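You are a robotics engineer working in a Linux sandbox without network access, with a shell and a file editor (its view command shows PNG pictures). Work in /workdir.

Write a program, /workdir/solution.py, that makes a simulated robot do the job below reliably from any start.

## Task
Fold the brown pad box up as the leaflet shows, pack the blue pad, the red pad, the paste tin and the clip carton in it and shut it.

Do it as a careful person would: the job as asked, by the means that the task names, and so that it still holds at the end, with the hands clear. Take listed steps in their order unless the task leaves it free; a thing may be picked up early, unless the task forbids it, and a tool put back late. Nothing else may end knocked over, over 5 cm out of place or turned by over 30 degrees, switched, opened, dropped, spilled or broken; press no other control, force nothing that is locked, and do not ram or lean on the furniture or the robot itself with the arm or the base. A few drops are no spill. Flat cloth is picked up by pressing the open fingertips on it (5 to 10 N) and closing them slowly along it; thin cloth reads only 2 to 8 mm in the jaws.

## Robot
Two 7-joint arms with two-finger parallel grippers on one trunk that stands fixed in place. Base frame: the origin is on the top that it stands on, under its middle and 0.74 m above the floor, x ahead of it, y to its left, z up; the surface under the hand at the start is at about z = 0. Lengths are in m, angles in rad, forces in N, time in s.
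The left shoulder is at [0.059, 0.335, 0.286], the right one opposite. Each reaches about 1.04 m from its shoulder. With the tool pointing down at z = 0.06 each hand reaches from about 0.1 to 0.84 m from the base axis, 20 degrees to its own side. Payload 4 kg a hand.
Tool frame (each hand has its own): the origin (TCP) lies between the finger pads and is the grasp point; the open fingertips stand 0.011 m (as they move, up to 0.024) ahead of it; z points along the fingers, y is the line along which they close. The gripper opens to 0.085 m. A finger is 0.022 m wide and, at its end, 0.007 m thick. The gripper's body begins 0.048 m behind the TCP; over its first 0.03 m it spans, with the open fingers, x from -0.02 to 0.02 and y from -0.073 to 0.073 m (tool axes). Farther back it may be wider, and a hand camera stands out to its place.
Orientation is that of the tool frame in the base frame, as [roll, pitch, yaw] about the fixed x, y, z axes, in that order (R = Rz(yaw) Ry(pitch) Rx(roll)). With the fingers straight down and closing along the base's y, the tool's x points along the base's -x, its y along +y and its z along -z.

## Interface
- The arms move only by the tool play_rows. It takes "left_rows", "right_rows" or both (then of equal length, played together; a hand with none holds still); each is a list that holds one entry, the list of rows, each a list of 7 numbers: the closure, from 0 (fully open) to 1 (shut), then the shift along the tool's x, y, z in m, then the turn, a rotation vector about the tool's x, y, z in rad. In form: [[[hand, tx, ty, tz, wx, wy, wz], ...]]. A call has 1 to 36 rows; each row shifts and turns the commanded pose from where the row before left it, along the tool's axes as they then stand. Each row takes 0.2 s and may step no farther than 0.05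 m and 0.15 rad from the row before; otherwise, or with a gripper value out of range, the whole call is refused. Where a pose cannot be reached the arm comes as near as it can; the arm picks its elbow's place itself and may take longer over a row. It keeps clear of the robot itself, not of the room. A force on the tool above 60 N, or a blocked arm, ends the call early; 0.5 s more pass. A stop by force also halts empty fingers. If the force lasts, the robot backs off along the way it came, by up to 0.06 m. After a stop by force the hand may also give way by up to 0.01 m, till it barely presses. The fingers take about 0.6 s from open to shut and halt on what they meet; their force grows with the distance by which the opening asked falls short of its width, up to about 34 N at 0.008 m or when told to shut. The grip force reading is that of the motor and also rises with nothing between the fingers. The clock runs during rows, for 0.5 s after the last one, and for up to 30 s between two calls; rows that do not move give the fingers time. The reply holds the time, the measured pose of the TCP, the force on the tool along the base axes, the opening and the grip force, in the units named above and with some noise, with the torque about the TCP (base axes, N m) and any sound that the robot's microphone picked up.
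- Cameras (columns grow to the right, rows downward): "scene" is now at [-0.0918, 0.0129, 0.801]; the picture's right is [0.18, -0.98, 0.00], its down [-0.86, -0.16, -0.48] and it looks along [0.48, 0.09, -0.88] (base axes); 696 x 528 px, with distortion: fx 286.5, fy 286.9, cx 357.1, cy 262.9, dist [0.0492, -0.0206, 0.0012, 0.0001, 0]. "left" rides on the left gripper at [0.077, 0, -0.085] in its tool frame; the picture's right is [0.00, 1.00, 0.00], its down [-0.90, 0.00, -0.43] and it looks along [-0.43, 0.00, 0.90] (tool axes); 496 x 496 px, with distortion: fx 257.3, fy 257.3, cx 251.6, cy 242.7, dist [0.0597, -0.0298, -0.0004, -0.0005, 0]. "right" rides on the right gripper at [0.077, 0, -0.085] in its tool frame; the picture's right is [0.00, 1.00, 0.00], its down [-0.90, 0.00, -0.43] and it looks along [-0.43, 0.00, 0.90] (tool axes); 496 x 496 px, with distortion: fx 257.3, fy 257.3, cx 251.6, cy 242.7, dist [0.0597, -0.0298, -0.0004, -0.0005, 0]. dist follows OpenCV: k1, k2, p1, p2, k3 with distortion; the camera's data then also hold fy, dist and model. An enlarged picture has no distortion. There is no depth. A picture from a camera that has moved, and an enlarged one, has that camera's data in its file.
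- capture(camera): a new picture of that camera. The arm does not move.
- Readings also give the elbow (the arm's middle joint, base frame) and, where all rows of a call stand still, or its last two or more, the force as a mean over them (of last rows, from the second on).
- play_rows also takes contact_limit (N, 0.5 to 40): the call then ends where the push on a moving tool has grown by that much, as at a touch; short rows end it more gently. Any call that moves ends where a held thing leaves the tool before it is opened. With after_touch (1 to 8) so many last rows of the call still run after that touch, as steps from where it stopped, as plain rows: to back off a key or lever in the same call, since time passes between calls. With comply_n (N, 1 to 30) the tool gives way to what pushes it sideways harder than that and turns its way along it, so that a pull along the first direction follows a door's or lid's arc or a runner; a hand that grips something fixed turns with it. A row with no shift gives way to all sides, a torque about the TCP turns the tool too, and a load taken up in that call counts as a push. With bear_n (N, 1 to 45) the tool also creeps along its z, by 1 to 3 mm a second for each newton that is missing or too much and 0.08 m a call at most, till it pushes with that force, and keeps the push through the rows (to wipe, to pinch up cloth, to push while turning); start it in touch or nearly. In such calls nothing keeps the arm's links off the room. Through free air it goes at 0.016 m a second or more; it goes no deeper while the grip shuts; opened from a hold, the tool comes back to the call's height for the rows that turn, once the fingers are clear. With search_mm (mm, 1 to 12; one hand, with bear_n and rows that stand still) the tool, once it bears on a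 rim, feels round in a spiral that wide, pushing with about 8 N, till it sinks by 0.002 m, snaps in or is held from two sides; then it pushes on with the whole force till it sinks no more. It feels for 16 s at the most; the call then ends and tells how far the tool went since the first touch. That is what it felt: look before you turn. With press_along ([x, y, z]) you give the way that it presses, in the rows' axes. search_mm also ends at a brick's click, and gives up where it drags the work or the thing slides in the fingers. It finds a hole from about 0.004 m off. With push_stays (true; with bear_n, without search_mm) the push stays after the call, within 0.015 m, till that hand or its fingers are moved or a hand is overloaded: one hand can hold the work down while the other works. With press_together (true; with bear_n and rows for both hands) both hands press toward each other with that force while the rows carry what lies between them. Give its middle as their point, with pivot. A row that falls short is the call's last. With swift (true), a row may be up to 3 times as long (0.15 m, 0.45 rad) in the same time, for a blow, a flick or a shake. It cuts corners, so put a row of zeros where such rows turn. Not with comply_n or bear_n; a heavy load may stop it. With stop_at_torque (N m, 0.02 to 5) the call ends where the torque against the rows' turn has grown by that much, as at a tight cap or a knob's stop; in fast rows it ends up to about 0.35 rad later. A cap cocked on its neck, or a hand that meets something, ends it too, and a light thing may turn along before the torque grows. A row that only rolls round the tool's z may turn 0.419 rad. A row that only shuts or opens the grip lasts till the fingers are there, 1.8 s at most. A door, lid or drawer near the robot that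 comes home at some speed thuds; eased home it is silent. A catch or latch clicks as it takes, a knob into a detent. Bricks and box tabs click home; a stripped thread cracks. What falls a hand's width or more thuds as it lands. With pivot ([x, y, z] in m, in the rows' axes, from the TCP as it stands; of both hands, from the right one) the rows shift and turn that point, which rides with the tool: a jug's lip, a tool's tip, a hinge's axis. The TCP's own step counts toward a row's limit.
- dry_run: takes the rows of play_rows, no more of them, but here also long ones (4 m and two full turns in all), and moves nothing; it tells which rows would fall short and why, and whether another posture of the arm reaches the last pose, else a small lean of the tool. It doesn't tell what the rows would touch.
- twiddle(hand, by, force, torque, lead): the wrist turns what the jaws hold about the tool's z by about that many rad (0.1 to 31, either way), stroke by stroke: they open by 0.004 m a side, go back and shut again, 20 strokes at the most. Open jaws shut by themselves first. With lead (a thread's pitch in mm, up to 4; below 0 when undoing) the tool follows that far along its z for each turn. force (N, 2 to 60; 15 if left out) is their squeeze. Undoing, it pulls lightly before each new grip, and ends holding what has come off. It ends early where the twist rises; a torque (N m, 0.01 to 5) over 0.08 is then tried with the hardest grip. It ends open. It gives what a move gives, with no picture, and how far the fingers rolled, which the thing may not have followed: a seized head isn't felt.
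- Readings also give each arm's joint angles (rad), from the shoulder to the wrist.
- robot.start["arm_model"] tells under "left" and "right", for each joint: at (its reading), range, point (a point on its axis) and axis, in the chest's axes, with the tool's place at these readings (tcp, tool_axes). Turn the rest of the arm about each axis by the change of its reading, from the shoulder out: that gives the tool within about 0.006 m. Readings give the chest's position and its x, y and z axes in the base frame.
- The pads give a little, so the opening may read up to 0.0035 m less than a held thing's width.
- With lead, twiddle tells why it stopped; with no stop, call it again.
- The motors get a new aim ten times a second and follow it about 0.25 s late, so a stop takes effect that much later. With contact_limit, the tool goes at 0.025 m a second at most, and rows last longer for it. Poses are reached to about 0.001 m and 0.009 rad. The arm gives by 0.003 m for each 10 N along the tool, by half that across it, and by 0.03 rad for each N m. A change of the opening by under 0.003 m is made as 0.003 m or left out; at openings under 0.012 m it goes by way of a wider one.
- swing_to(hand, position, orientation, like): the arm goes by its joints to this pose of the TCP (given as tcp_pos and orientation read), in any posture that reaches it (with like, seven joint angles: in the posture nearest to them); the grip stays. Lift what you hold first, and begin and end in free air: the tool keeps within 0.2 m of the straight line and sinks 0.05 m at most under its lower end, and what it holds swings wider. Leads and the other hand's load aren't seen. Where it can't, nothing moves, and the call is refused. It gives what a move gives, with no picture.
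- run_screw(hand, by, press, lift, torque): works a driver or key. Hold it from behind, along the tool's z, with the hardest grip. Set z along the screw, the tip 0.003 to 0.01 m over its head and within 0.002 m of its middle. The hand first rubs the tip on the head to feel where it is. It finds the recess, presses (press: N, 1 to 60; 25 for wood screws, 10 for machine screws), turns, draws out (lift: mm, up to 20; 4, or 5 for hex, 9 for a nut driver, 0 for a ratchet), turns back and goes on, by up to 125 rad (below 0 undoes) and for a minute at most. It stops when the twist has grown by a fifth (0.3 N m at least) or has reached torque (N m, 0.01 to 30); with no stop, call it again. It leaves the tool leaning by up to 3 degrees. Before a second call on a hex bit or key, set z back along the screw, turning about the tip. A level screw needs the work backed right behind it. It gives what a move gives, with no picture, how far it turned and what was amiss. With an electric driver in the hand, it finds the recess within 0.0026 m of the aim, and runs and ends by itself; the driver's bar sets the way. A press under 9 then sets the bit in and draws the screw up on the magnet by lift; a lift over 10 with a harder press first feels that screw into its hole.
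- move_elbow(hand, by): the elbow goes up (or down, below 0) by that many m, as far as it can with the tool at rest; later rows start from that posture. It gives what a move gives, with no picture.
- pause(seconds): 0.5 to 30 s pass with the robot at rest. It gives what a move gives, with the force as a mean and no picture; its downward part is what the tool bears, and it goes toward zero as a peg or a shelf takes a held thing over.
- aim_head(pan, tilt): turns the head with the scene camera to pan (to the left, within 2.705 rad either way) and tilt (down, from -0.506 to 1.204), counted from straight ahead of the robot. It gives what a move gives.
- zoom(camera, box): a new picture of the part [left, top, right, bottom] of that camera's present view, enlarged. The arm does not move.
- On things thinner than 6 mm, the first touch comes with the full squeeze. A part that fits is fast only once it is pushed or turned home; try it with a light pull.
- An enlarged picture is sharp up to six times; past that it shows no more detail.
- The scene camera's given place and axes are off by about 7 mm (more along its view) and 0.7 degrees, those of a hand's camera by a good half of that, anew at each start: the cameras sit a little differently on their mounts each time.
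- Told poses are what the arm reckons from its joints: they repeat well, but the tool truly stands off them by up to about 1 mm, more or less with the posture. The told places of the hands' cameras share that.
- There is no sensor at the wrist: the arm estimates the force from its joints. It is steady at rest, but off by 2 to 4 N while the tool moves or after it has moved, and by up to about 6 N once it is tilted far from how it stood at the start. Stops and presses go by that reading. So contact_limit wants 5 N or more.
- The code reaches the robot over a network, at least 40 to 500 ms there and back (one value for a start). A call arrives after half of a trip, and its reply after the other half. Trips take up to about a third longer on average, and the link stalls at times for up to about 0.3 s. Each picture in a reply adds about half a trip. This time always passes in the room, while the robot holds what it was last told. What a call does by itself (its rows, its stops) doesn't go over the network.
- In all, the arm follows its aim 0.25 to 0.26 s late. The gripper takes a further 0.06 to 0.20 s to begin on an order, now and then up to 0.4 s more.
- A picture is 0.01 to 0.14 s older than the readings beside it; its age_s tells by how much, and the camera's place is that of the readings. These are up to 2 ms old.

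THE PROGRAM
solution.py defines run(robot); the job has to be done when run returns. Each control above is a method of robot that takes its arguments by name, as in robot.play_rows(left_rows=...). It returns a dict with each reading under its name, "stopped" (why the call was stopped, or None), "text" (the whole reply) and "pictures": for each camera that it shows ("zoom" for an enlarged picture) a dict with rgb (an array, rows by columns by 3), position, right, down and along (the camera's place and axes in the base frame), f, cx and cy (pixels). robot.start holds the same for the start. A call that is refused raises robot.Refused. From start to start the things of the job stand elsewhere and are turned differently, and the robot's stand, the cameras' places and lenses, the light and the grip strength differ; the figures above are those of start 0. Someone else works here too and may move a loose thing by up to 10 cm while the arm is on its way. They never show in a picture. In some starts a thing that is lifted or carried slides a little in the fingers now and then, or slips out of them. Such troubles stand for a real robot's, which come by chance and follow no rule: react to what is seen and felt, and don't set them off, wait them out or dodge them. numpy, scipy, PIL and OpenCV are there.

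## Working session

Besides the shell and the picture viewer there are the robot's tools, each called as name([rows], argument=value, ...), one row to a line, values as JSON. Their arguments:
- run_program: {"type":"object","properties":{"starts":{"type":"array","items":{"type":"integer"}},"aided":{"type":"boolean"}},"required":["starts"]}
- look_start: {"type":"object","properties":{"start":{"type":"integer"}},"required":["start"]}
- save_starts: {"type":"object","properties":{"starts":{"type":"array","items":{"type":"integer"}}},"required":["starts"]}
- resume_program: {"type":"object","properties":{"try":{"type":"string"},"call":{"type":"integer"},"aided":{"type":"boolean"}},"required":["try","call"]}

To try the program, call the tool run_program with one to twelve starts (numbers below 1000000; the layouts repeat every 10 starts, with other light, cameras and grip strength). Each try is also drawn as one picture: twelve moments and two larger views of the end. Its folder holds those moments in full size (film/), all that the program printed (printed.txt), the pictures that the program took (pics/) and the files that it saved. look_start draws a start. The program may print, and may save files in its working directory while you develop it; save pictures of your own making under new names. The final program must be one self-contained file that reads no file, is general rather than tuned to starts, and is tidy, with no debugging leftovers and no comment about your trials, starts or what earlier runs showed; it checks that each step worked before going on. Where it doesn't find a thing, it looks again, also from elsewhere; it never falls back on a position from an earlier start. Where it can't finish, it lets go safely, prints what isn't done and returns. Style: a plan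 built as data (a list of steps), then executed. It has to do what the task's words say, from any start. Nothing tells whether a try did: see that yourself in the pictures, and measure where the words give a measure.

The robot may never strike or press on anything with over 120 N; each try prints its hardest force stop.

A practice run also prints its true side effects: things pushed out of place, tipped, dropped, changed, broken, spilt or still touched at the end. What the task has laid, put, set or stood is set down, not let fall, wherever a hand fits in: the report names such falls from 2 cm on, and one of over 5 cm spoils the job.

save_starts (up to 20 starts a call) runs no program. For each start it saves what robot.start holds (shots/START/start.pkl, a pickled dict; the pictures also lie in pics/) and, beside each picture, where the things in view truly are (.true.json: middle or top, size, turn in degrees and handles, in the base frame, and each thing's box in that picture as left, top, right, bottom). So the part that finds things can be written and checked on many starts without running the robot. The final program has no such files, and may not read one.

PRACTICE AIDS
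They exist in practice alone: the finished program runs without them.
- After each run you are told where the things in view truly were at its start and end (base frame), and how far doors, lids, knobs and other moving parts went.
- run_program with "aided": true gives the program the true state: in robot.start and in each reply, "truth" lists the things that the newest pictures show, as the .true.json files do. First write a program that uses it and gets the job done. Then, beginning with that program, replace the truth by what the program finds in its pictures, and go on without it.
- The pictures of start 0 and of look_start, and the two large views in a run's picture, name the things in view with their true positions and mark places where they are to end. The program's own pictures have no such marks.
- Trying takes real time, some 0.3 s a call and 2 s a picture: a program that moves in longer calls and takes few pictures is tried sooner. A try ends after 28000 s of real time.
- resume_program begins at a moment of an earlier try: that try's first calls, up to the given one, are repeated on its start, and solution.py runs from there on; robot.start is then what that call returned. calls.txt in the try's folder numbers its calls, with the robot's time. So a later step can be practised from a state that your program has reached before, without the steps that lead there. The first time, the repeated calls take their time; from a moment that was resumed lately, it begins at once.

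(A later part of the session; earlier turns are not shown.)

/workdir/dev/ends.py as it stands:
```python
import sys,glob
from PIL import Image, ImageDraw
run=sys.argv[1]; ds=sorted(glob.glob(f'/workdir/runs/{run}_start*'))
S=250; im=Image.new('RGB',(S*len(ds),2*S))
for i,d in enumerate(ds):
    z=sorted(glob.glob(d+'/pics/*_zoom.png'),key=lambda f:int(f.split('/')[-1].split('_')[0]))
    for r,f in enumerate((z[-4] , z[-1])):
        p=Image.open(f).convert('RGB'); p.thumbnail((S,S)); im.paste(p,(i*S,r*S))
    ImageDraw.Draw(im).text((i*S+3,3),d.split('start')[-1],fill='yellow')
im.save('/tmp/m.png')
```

run_program(starts=[217,218,219,220,223,226])

```text
start 217: the program ran to its end; ended at 1604 s after 954 calls; force stops 0; side effects: none; picture: runs/095_start217/film.png
truly, at the start (base frame, m): brown pad box middle [0.021, -0.182, 0.002], turned 43.0 degrees; blue pad middle [0.354, -0.043, 0.021], turned 50.0 degrees; brown pad box inside top [0.02, -0.181, 0.003], turned 43.0 degrees; red pad middle [0.297, 0.009, 0.021], turned 45.0 degrees; paste tin middle [0.238, 0.062, 0.023], turned 56.0 degrees; clip carton middle [0.183, 0.113, 0.023], turned 52.0 degrees; pad kit board middle [0.268, 0.035, 0.006], turned 48.0 degrees
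truly, at the end (base frame, m): brown pad box middle [-0.182, -0.225, 0.002], turned 91.0 degrees; brown pad box inside top [-0.184, -0.225, 0.003], turned 91.0 degrees; beige shorts middle [-0.429, -0.531, 0.036], its own corners (two of the hem, then the upper outer ends) [[-0.403, -0.575, 0.001], [-0.323, -0.488, 0.001], [-0.392, -0.401, 0.004], [-0.513, -0.491, 0.002]], the middle of its top edge [-0.39, -0.464, 0.001], 17% lying open; brown pad box left lid wing middle [-0.185, -0.34, 0.026], turned to 91.1 degrees (shut 90.0, open 0.0); brown pad box left side middle [-0.18, -0.344, 0.023], turned to 89.5 degrees (shut 90.0, open 0.0); pad kit board middle [0.271, 0.039, 0.006], turned 47.0 degrees; brown pad box wall top middle [-0.121, -0.224, 0.045], turned to 81.1 degrees (shut 90.0, open 0.0); brown pad box lid middle [-0.189, -0.225, 0.042], turned to 94.9 degrees (shut 90.0, open 0.0); brown pad box front wall middle [-0.118, -0.224, 0.023], turned to 89.4 degrees (shut 90.0, open 0.0); brown pad box back wall middle [-0.247, -0.226, 0.023], turned to 87.2 degrees (shut 90.0, open 0.0); brown pad box inner wall middle [-0.125, -0.224, 0.025], turned to 97.9 degrees (shut 90.0, open 0.0); brown pad box right side middle [-0.184, -0.106, 0.023], turned to 89.5 degrees (shut 90.0, open 0.0); brown pad box right lid wing middle [-0.188, -0.112, 0.026], turned to 95.5 degrees (shut 90.0, open 0.0); brown pad box lid flap middle [-0.129, -0.224, 0.023], turned to 84.7 degrees (shut 90.0, open 0.0)
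truly, parts that move: brown pad box back wall turns from 90 (shut) to 0 (open) degrees: -0 at the start, -0.2 to 90.6 on the way, 87.2 at the end; brown pad box right back ear turns from 90 (shut) to 0 (open) degrees: 0 at the start, -51.3 to 163.4 on the way, 89.3 at the end; brown pad box lid turns from 90 (shut) to 0 (open) degrees: -0 at the start, -0.7 to 94.9 on the way, 94.9 at the end; brown pad box right side turns from 90 (shut) to 0 (open) degrees: 0 at the start, 0 to 152.5 on the way, 89.5 at the end; brown pad box front wall turns from 90 (shut) to 0 (open) degrees: -0 at the start, -0.1 to 93.1 on the way, 89.4 at the end; brown pad box right lid wing turns from 90 (shut) to 0 (open) degrees: 0 at the start, 0 to 171.5 on the way, 95.5 at the end; brown pad box wall top turns from 90 (shut) to 0 (open) degrees: -0 at the start, -0.1 to 121.6 on the way, 81.1 at the end; brown pad box left back ear turns from 90 (shut) to 0 (open) degrees: 0 at the start, -67.9 to 160.6 on the way, 89.5 at the end
  a fingertip caught on the bench
Done: fold the left side up
Done: fold the right side up
Done: turn the left front ear in
Done: turn the right front ear in
Done: turn the left back ear in
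Done: turn the right back ear in
Done: crease the top of the front wall
Done: raise the front wall
Done: roll it over the ears till its tabs sit in the slots
Done: fold the left wing of the lid up
Done: fold the right wing of the lid up
Done: fold the tuck of the lid up
Done: raise the back wall
Done: pack the blue pad
Done: pack the red pad
Done: pack the paste tin
  the clip carton slipped out of the fingers
Done: pack the clip carton
Done: shut the lid

start 218: the program ran to its end; ended at 1265 s after 883 calls; force stops 0; side effects: none; picture: runs/095_start218/film.png
truly, at the start (base frame, m): brown pad box middle [0.072, -0.135, 0.002], turned 48.0 degrees; blue pad middle [0.359, -0.025, 0.021], turned 52.0 degrees; brown pad box inside top [0.071, -0.134, 0.003], turned 48.0 degrees; red pad middle [0.3, 0.024, 0.021], turned 47.0 degrees; paste tin middle [0.239, 0.075, 0.023], turned 58.0 degrees; clip carton middle [0.181, 0.123, 0.023], turned 54.0 degrees; pad kit board middle [0.27, 0.05, 0.006], turned 50.0 degrees; brown pad box right front ear middle [0.232, -0.09, 0.002], turned to -0.0 degrees (shut 90.0, open 0.0); brown pad box inner wall middle [0.172, -0.226, 0.002], turned to -0.0 degrees (shut 90.0, open 0.0); brown pad box wall top middle [0.154, -0.209, 0.002], turned to -0.0 degrees (shut 90.0, open 0.0); brown pad box right side middle [0.167, -0.031, 0.002], turned to 0.0 degrees (shut 90.0, open 0.0); brown pad box front wall middle [0.136, -0.193, 0.002], turned to -0.0 degrees (shut 90.0, open 0.0); brown pad box right back ear middle [0.104, 0.026, 0.002], turned to 0.0 degrees (shut 90.0, open 0.0)
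truly, at the end (base frame, m): brown pad box middle [-0.151, -0.175, 0.002], turned 134.0 degrees; brown pad box inside top [-0.152, -0.176, 0.003], turned 134.0 degrees; beige shorts middle [-0.429, -0.531, 0.036], its own corners (two of the hem, then the upper outer ends) [[-0.403, -0.575, 0.001], [-0.323, -0.488, 0.001], [-0.392, -0.401, 0.004], [-0.513, -0.491, 0.002]], the middle of its top edge [-0.39, -0.464, 0.001], 17% lying open; brown pad box wall top middle [-0.107, -0.133, 0.045], turned to 79.6 degrees (shut 90.0, open 0.0); pad kit board middle [0.27, 0.05, 0.006], turned 50.0 degrees; brown pad box left back ear middle [-0.128, -0.286, 0.023], turned to 89.5 degrees (shut 90.0, open 0.0); brown pad box left front ear middle [-0.043, -0.199, 0.023], turned to 89.5 degrees (shut 90.0, open 0.0); brown pad box back wall middle [-0.197, -0.22, 0.023], turned to 87.0 degrees (shut 90.0, open 0.0); brown pad box front wall middle [-0.104, -0.13, 0.023], turned to 89.4 degrees (shut 90.0, open 0.0); brown pad box lid flap middle [-0.113, -0.138, 0.028], turned to 86.9 degrees (shut 90.0, open 0.0); brown pad box inner wall middle [-0.109, -0.135, 0.025], turned to 99.3 degrees (shut 90.0, open 0.0); brown pad box lid middle [-0.156, -0.18, 0.045], turned to 92.5 degrees (shut 90.0, open 0.0); brown pad box left lid wing middle [-0.075, -0.26, 0.029], turned to 93.7 degrees (shut 90.0, open 0.0); brown pad box right back ear middle [-0.26, -0.149, 0.023], turned to 89.3 degrees (shut 90.0, open 0.0); brown pad box left side middle [-0.067, -0.261, 0.023], turned to 89.0 degrees (shut 90.0, open 0.0); brown pad box right lid wing middle [-0.233, -0.097, 0.029], turned to 94.0 degrees (shut 90.0, open 0.0)
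truly, parts that move: brown pad box right front ear turns from 90 (shut) to 0 (open) degrees: -0 at the start, -45.6 to 147.4 on the way, 89.5 at the end; brown pad box inner wall turns from 90 (shut) to 0 (open) degrees: -0 at the start, -6.4 to 108.7 on the way, 99.3 at the end; brown pad box wall top turns from 90 (shut) to 0 (open) degrees: -0 at the start, -0 to 123.9 on the way, 79.6 at the end; brown pad box right side turns from 90 (shut) to 0 (open) degrees: 0 at the start, 0 to 152.5 on the way, 89 at the end; brown pad box front wall turns from 90 (shut) to 0 (open) degrees: -0 at the start, -0.1 to 94.2 on the way, 89.4 at the end; brown pad box right back ear turns from 90 (shut) to 0 (open) degrees: 0 at the start, -51.4 to 163.4 on the way, 89.3 at the end; brown pad box back wall turns from 90 (shut) to 0 (open) degrees: -0 at the start, -0.2 to 90.6 on the way, 87 at the end; brown pad box lid turns from 90 (shut) to 0 (open) degrees: -0 at the start, -2.9 to 92.5 on the way, 92.5 at the end
  a fingertip caught on the bench
Done: fold the left side up
Done: fold the right side up
Done: turn the left front ear in
Done: turn the right front ear in
Done: turn the left back ear in
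Done: turn the right back ear in
Done: crease the top of the front wall
Done: raise the front wall
Done: roll it over the ears till its tabs sit in the slots
Done: fold the left wing of the lid up
Done: fold the right wing of the lid up
Done: fold the tuck of the lid up
Done: raise the back wall
Done: pack the blue pad
Done: pack the red pad
Done: pack the paste tin
Done: pack the clip carton
Done: shut the lid

start 219: the program ran to its end; ended at 1100 s after 661 calls; force stops 0; side effects: none; picture: runs/095_start219/film.png
truly, at the start (base frame, m): brown pad box middle [0.305, -0.03, 0.002], turned 75.0 degrees; blue pad middle [0.431, 0.266, 0.021], turned 99.0 degrees; brown pad box inside top [0.304, -0.029, 0.003], turned 75.0 degrees; red pad middle [0.354, 0.258, 0.021], turned 94.0 degrees; paste tin middle [0.275, 0.248, 0.023], turned 105.0 degrees; clip carton middle [0.201, 0.24, 0.023], turned 101.0 degrees; brown pad box front wall middle [0.388, -0.052, 0.002], turned to -0.0 degrees (shut 90.0, open 0.0); brown pad box right front ear middle [0.426, 0.084, 0.002], turned to -0.0 degrees (shut 90.0, open 0.0); brown pad box right side middle [0.341, 0.106, 0.002], turned to 0.0 degrees (shut 90.0, open 0.0); brown pad box wall top middle [0.412, -0.058, 0.002], turned to -0.0 degrees (shut 90.0, open 0.0); brown pad box inner wall middle [0.436, -0.064, 0.002], turned to -0.0 degrees (shut 90.0, open 0.0); brown pad box right back ear middle [0.259, 0.128, 0.002], turned to 0.0 degrees (shut 90.0, open 0.0); brown pad box back wall middle [0.222, -0.008, 0.002], turned to -0.0 degrees (shut 90.0, open 0.0); brown pad box left front ear middle [0.355, -0.188, 0.002], turned to -0.0 degrees (shut 90.0, open 0.0); brown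 pad box left side middle [0.27, -0.166, 0.002], turned to 0.0 degrees (shut 90.0, open 0.0); brown pad box right lid wing middle [0.175, 0.139, 0.002], turned to 0.0 degrees (shut 90.0, open 0.0)
truly, at the end (base frame, m): brown pad box middle [0.364, -0.203, 0.002], turned 32.0 degrees; brown pad box inside top [0.363, -0.201, 0.003], turned 32.0 degrees; brown pad box wall top middle [0.396, -0.255, 0.045], turned to 81.2 degrees (shut 90.0, open 0.0); brown pad box lid flap middle [0.392, -0.248, 0.031], turned to 87.9 degrees (shut 90.0, open 0.0); brown pad box front wall middle [0.398, -0.257, 0.023], turned to 89.4 degrees (shut 90.0, open 0.0); brown pad box inner wall middle [0.394, -0.251, 0.025], turned to 97.7 degrees (shut 90.0, open 0.0); brown pad box back wall middle [0.329, -0.148, 0.023], turned to 86.9 degrees (shut 90.0, open 0.0); brown pad box lid middle [0.36, -0.197, 0.046], turned to 91.2 degrees (shut 90.0, open 0.0); brown pad box left lid wing middle [0.267, -0.26, 0.031], turned to 97.1 degrees (shut 90.0, open 0.0); brown pad box left side middle [0.263, -0.267, 0.023], turned to 89.3 degrees (shut 90.0, open 0.0); pad kit board middle [0.315, 0.253, 0.006], turned 97.0 degrees; brown pad box right lid wing middle [0.457, -0.14, 0.031], turned to 97.4 degrees (shut 90.0, open 0.0); brown pad box right side middle [0.465, -0.139, 0.023], turned to 89.0 degrees (shut 90.0, open 0.0); brown pad box left back ear middle [0.251, -0.202, 0.023], turned to 89.3 degrees (shut 90.0, open 0.0); beige shorts middle [0.222, -0.629, 0.036], its own corners (two of the hem, then the upper outer ends) [[0.272, -0.641, 0.001], [0.266, -0.524, 0.001], [0.156, -0.511, 0.004], [0.134, -0.66, 0.002]], the middle of its top edge [0.202, -0.553, 0.001],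 17% lying open
truly, parts that move: brown pad box front wall turns from 90 (shut) to 0 (open) degrees: -0 at the start, -0 to 93.3 on the way, 89.4 at the end; brown pad box right front ear turns from 90 (shut) to 0 (open) degrees: -0 at the start, -46 to 156.6 on the way, 89.5 at the end; brown pad box right side turns from 90 (shut) to 0 (open) degrees: 0 at the start, 0 to 151.9 on the way, 89 at the end; brown pad box wall top turns from 90 (shut) to 0 (open) degrees: -0 at the start, -0.1 to 124.1 on the way, 81.2 at the end; brown pad box inner wall turns from 90 (shut) to 0 (open) degrees: -0 at the start, -7.6 to 108.4 on the way, 97.7 at the end; brown pad box right back ear turns from 90 (shut) to 0 (open) degrees: 0 at the start, -46 to 162.4 on the way, 89.2 at the end; brown pad box back wall turns from 90 (shut) to 0 (open) degrees: -0 at the start, -0.2 to 90.6 on the way, 86.9 at the end; brown pad box left front ear turns from 90 (shut) to 0 (open) degrees: -0 at the start, -41.8 to 143.3 on the way, 89.5 at the end
Done: fold the left side up
Done: fold the right side up
Done: turn the left front ear in
Done: turn the right front ear in
Done: turn the left back ear in
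Done: turn the right back ear in
Done: crease the top of the front wall
Done: raise the front wall
Done: roll it over the ears till its tabs sit in the slots
Done: fold the left wing of the lid up
Done: fold the right wing of the lid up
Done: fold the tuck of the lid up
Done: raise the back wall
Done: pack the blue pad
Done: pack the red pad
Done: pack the paste tin
Done: pack the clip carton
Done: shut the lid

start 220: the program ran to its end; ended at 988 s after 653 calls; force stops 0; side effects: none; picture: runs/095_start220/film.png
truly, at the start (base frame, m): brown pad box middle [0.308, -0.007, 0.002], turned 77.0 degrees; blue pad middle [0.428, 0.268, 0.021], turned 95.0 degrees; brown pad box inside top [0.307, -0.006, 0.003], turned 77.0 degrees; red pad middle [0.351, 0.264, 0.021], turned 90.0 degrees; paste tin middle [0.272, 0.261, 0.023], turned 101.0 degrees; clip carton middle [0.197, 0.257, 0.023], turned 97.0 degrees; brown pad box front wall middle [0.392, -0.026, 0.002], turned to -0.0 degrees (shut 90.0, open 0.0); brown pad box right front ear middle [0.426, 0.11, 0.002], turned to -0.0 degrees (shut 90.0, open 0.0); brown pad box wall top middle [0.416, -0.032, 0.002], turned to -0.0 degrees (shut 90.0, open 0.0); brown pad box right side middle [0.341, 0.13, 0.002], turned to 0.0 degrees (shut 90.0, open 0.0); brown pad box inner wall middle [0.44, -0.038, 0.002], turned to -0.0 degrees (shut 90.0, open 0.0); brown pad box back wall middle [0.225, 0.013, 0.002], turned to -0.0 degrees (shut 90.0, open 0.0); brown pad box right back ear middle [0.258, 0.15, 0.002], turned to 0.0 degrees (shut 90.0, open 0.0); brown pad box left front ear middle [0.362, -0.164, 0.002], turned to -0.0 degrees (shut 90.0, open 0.0); brown pad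 box left side middle [0.276, -0.143, 0.002], turned to 0.0 degrees (shut 90.0, open 0.0); pad kit board middle [0.312, 0.262, 0.006], turned 93.0 degrees
truly, at the end (base frame, m): brown pad box middle [0.395, -0.209, 0.002], turned 45.0 degrees; brown pad box left front ear middle [0.373, -0.317, 0.024], turned to 89.5 degrees (shut 90.0, open 0.0); brown pad box wall top middle [0.438, -0.252, 0.045], turned to 80.8 degrees (shut 90.0, open 0.0); brown pad box left lid wing middle [0.312, -0.286, 0.031], turned to 95.0 degrees (shut 90.0, open 0.0); brown pad box lid flap middle [0.432, -0.246, 0.032], turned to 88.1 degrees (shut 90.0, open 0.0); brown pad box left side middle [0.31, -0.293, 0.023], turned to 88.9 degrees (shut 90.0, open 0.0); brown pad box front wall middle [0.44, -0.254, 0.023], turned to 89.4 degrees (shut 90.0, open 0.0); brown pad box inner wall middle [0.435, -0.249, 0.025], turned to 98.1 degrees (shut 90.0, open 0.0); brown pad box lid middle [0.39, -0.203, 0.047], turned to 90.8 degrees (shut 90.0, open 0.0); brown pad box back wall middle [0.349, -0.162, 0.023], turned to 86.8 degrees (shut 90.0, open 0.0); brown pad box right lid wing middle [0.472, -0.126, 0.031], turned to 95.7 degrees (shut 90.0, open 0.0); pad kit board middle [0.312, 0.262, 0.006], turned 93.0 degrees; brown pad box left back ear middle [0.285, -0.233, 0.023], turned to 89.3 degrees (shut 90.0, open 0.0); brown pad box right side middle [0.479, -0.124, 0.023], turned to 89.0 degrees (shut 90.0, open 0.0); beige shorts middle [0.222, -0.629, 0.036], its own corners (two of the hem, then the upper outer ends) [[0.272, -0.641, 0.001], [0.266, -0.524, 0.001], [0.156, -0.511, 0.004], [0.134, -0.66, 0.002]], the middle of its top edge [0.202, -0.553, 0.001], 17% lying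 open
truly, parts that move: brown pad box front wall turns from 90 (shut) to 0 (open) degrees: -0 at the start, -0 to 93.6 on the way, 89.4 at the end; brown pad box right front ear turns from 90 (shut) to 0 (open) degrees: -0 at the start, -68.1 to 155.8 on the way, 89.5 at the end; brown pad box wall top turns from 90 (shut) to 0 (open) degrees: -0 at the start, -0.1 to 119.3 on the way, 80.8 at the end; brown pad box right side turns from 90 (shut) to 0 (open) degrees: 0 at the start, 0 to 158.4 on the way, 89 at the end; brown pad box inner wall turns from 90 (shut) to 0 (open) degrees: -0 at the start, -7.6 to 108.9 on the way, 98.1 at the end; brown pad box back wall turns from 90 (shut) to 0 (open) degrees: -0 at the start, -0.2 to 90.6 on the way, 86.8 at the end; brown pad box right back ear turns from 90 (shut) to 0 (open) degrees: 0 at the start, -68.1 to 162.3 on the way, 89.3 at the end; brown pad box left front ear turns from 90 (shut) to 0 (open) degrees: -0 at the start, -60.3 to 147.5 on the way, 89.5 at the end
Done: fold the left side up
Done: fold the right side up
Done: turn the left front ear in
Done: turn the right front ear in
Done: turn the left back ear in
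Done: turn the right back ear in
Done: crease the top of the front wall
Done: raise the front wall
Done: roll it over the ears till its tabs sit in the slots
Done: fold the left wing of the lid up
Done: fold the right wing of the lid up
Done: fold the tuck of the lid up
Done: raise the back wall
Done: pack the blue pad
Done: pack the red pad
Done: pack the paste tin
Done: pack the clip carton
Done: shut the lid

start 223: the program ran to its end; ended at 1445 s after 834 calls; force stops 0; side effects: none; picture: runs/095_start223/film.png
truly, at the start (base frame, m): brown pad box middle [0.077, -0.127, 0.002], turned 51.0 degrees; blue pad middle [0.344, -0.049, 0.021], turned 51.0 degrees; brown pad box inside top [0.075, -0.126, 0.003], turned 51.0 degrees; red pad middle [0.286, 0.001, 0.021], turned 46.0 degrees; paste tin middle [0.226, 0.053, 0.023], turned 57.0 degrees; clip carton middle [0.169, 0.102, 0.023], turned 53.0 degrees; pad kit board middle [0.256, 0.027, 0.006], turned 49.0 degrees; brown pad box inner wall middle [0.182, -0.212, 0.002], turned to -0.0 degrees (shut 90.0, open 0.0); brown pad box right front ear middle [0.233, -0.073, 0.002], turned to -0.0 degrees (shut 90.0, open 0.0)
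truly, at the end (base frame, m): brown pad box middle [-0.187, -0.224, 0.002], turned 90.0 degrees; brown pad box inside top [-0.188, -0.224, 0.003], turned 90.0 degrees; beige shorts middle [-0.429, -0.531, 0.036], its own corners (two of the hem, then the upper outer ends) [[-0.403, -0.575, 0.001], [-0.323, -0.488, 0.001], [-0.392, -0.401, 0.004], [-0.513, -0.491, 0.002]], the middle of its top edge [-0.39, -0.464, 0.001], 17% lying open; brown pad box left lid wing middle [-0.19, -0.338, 0.027], turned to 90.8 degrees (shut 90.0, open 0.0); brown pad box left side middle [-0.186, -0.343, 0.023], turned to 89.3 degrees (shut 90.0, open 0.0); pad kit board middle [0.256, 0.027, 0.006], turned 49.0 degrees; brown pad box wall top middle [-0.125, -0.224, 0.045], turned to 81.1 degrees (shut 90.0, open 0.0); brown pad box lid middle [-0.194, -0.224, 0.043], turned to 94.2 degrees (shut 90.0, open 0.0); brown pad box front wall middle [-0.122, -0.224, 0.023], turned to 89.4 degrees (shut 90.0, open 0.0); brown pad box back wall middle [-0.252, -0.225, 0.023], turned to 87.2 degrees (shut 90.0, open 0.0); brown pad box inner wall middle [-0.129, -0.224, 0.025], turned to 97.9 degrees (shut 90.0, open 0.0); brown pad box right side middle [-0.187, -0.105, 0.023], turned to 89.6 degrees (shut 90.0, open 0.0); brown pad box lid flap middle [-0.134, -0.224, 0.024], turned to 85.3 degrees (shut 90.0, open 0.0); brown pad box right lid wing middle [-0.192, -0.111, 0.027], turned to 96.3 degrees (shut 90.0, open 0.0)
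truly, parts that move: brown pad box inner wall turns from 90 (shut) to 0 (open) degrees: -0 at the start, -7.2 to 109 on the way, 97.9 at the end; brown pad box right front ear turns from 90 (shut) to 0 (open) degrees: -0 at the start, -46.2 to 146.4 on the way, 89.5 at the end; brown pad box front wall turns from 90 (shut) to 0 (open) degrees: -0 at the start, -0.1 to 93.3 on the way, 89.4 at the end; brown pad box wall top turns from 90 (shut) to 0 (open) degrees: -0 at the start, -0 to 124.2 on the way, 81.1 at the end; brown pad box back wall turns from 90 (shut) to 0 (open) degrees: -0 at the start, -0.2 to 90.6 on the way, 87.2 at the end; brown pad box right side turns from 90 (shut) to 0 (open) degrees: 0 at the start, 0 to 152.8 on the way, 89.6 at the end; brown pad box right back ear turns from 90 (shut) to 0 (open) degrees: 0 at the start, -52.6 to 163.5 on the way, 89.3 at the end; brown pad box left side turns from 90 (shut) to 0 (open) degrees: 0 at the start, -0.1 to 156.3 on the way, 89.3 at the end
  a fingertip caught on the bench
  a fingertip caught on the bench
  a fingertip caught on the bench
Done: fold the left side up
Done: fold the right side up
Done: turn the left front ear in
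Done: turn the right front ear in
Done: turn the left back ear in
Done: turn the right back ear in
Done: crease the top of the front wall
Done: raise the front wall
Done: roll it over the ears till its tabs sit in the slots
Done: fold the left wing of the lid up
Done: fold the right wing of the lid up
Done: fold the tuck of the lid up
Done: raise the back wall
Done: pack the blue pad
Done: pack the red pad
Done: pack the paste tin
Done: pack the clip carton
Done: shut the lid

start 226: the program ran to its end; ended at 1087 s after 629 calls; force stops 0; side effects: none; picture: runs/095_start226/film.png
truly, at the start (base frame, m): brown pad box middle [0.272, -0.043, 0.002], turned 106.0 degrees; blue pad middle [0.43, 0.229, 0.021], turned 88.0 degrees; brown pad box inside top [0.271, -0.043, 0.003], turned 106.0 degrees; red pad middle [0.353, 0.234, 0.021], turned 83.0 degrees; paste tin middle [0.274, 0.239, 0.023], turned 94.0 degrees; clip carton middle [0.199, 0.243, 0.023], turned 90.0 degrees; brown pad box wall top middle [0.379, -0.012, 0.002], turned to -0.0 degrees (shut 90.0, open 0.0); brown pad box front wall middle [0.355, -0.019, 0.002], turned to -0.0 degrees (shut 90.0, open 0.0); brown pad box inner wall middle [0.402, -0.005, 0.002], turned to -0.0 degrees (shut 90.0, open 0.0); brown pad box left front ear middle [0.396, -0.153, 0.002], turned to -0.0 degrees (shut 90.0, open 0.0); brown pad box right front ear middle [0.317, 0.117, 0.002], turned to -0.0 degrees (shut 90.0, open 0.0); brown pad box left side middle [0.311, -0.178, 0.002], turned to 0.0 degrees (shut 90.0, open 0.0); brown pad box right side middle [0.233, 0.092, 0.002], turned to 0.0 degrees (shut 90.0, open 0.0); brown pad box back wall middle [0.19, -0.067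, 0.002], turned to -0.0 degrees (shut 90.0, open 0.0); pad kit board middle [0.314, 0.236, 0.006], turned 86.0 degrees; brown pad box left back ear middle [0.23, -0.201, 0.002], turned to 0.0 degrees (shut 90.0, open 0.0)
truly, at the end (base frame, m): brown pad box middle [0.384, -0.202, 0.002], turned 46.0 degrees; brown pad box inside top [0.383, -0.201, 0.003], turned 46.0 degrees; brown pad box left front ear middle [0.364, -0.31, 0.023], turned to 89.5 degrees (shut 90.0, open 0.0); brown pad box wall top middle [0.428, -0.244, 0.045], turned to 81.2 degrees (shut 90.0, open 0.0); pad kit board middle [0.314, 0.236, 0.006], turned 86.0 degrees; brown pad box left lid wing middle [0.303, -0.28, 0.029], turned to 97.0 degrees (shut 90.0, open 0.0); brown pad box left side middle [0.301, -0.287, 0.023], turned to 89.4 degrees (shut 90.0, open 0.0); brown pad box lid flap middle [0.422, -0.239, 0.028], turned to 86.9 degrees (shut 90.0, open 0.0); brown pad box front wall middle [0.43, -0.247, 0.023], turned to 89.4 degrees (shut 90.0, open 0.0); brown pad box inner wall middle [0.425, -0.242, 0.025], turned to 97.7 degrees (shut 90.0, open 0.0); brown pad box lid middle [0.379, -0.197, 0.045], turned to 92.4 degrees (shut 90.0, open 0.0); brown pad box left back ear middle [0.274, -0.227, 0.023], turned to 89.3 degrees (shut 90.0, open 0.0); brown pad box right lid wing middle [0.459, -0.118, 0.029], turned to 97.5 degrees (shut 90.0, open 0.0); beige shorts middle [0.222, -0.629, 0.036], its own corners (two of the hem, then the upper outer ends) [[0.272, -0.641, 0.001], [0.267, -0.524, 0.001], [0.156, -0.511, 0.004], [0.134, -0.66, 0.002]], the middle of its top edge [0.202, -0.553, 0.001], 17% lying open; brown pad box right side middle [0.467, -0.116, 0.023],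 turned to 89.8 degrees (shut 90.0, open 0.0); brown pad box back wall middle [0.337, -0.156, 0.023], turned to 87.0 degrees (shut 90.0, open 0.0)
truly, parts that move: brown pad box wall top turns from 90 (shut) to 0 (open) degrees: -0 at the start, -0.2 to 118.7 on the way, 81.2 at the end; brown pad box front wall turns from 90 (shut) to 0 (open) degrees: -0 at the start, -0.1 to 92.2 on the way, 89.4 at the end; brown pad box inner wall turns from 90 (shut) to 0 (open) degrees: -0 at the start, -7.4 to 108.3 on the way, 97.7 at the end; brown pad box left front ear turns from 90 (shut) to 0 (open) degrees: -0 at the start, -60.3 to 146 on the way, 89.5 at the end; brown pad box right front ear turns from 90 (shut) to 0 (open) degrees: -0 at the start, -71.3 to 143.5 on the way, 89.5 at the end; brown pad box left side turns from 90 (shut) to 0 (open) degrees: 0 at the start, 0 to 157.1 on the way, 89.4 at the end; brown pad box right side turns from 90 (shut) to 0 (open) degrees: 0 at the start, 0 to 159 on the way, 89.8 at the end; brown pad box back wall turns from 90 (shut) to 0 (open) degrees: -0 at the start, -0.2 to 90.6 on the way, 87 at the end
Done: fold the left side up
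Done: fold the right side up
Done: turn the left front ear in
Done: turn the right front ear in
Done: turn the left back ear in
Done: turn the right back ear in
Done: crease the top of the front wall
Done: raise the front wall
Done: roll it over the ears till its tabs sit in the slots
Done: fold the left wing of the lid up
Done: fold the right wing of the lid up
Done: fold the tuck of the lid up
Done: raise the back wall
Done: pack the blue pad
Done: pack the red pad
Done: pack the paste tin
Done: pack the clip carton
Done: shut the lid
```

```bash
cd /workdir; python3 dev/ends.py 095; md5sum solution.py runs/09[45]_start*/solution.py | cut -c1-32 | sort | uniq -c; grep -n -i "held thing\|thud\|slip" runs/095_start217/calls.txt | head
```

```text
     13 dda52efde8a323d6bad88469bacb128e
```

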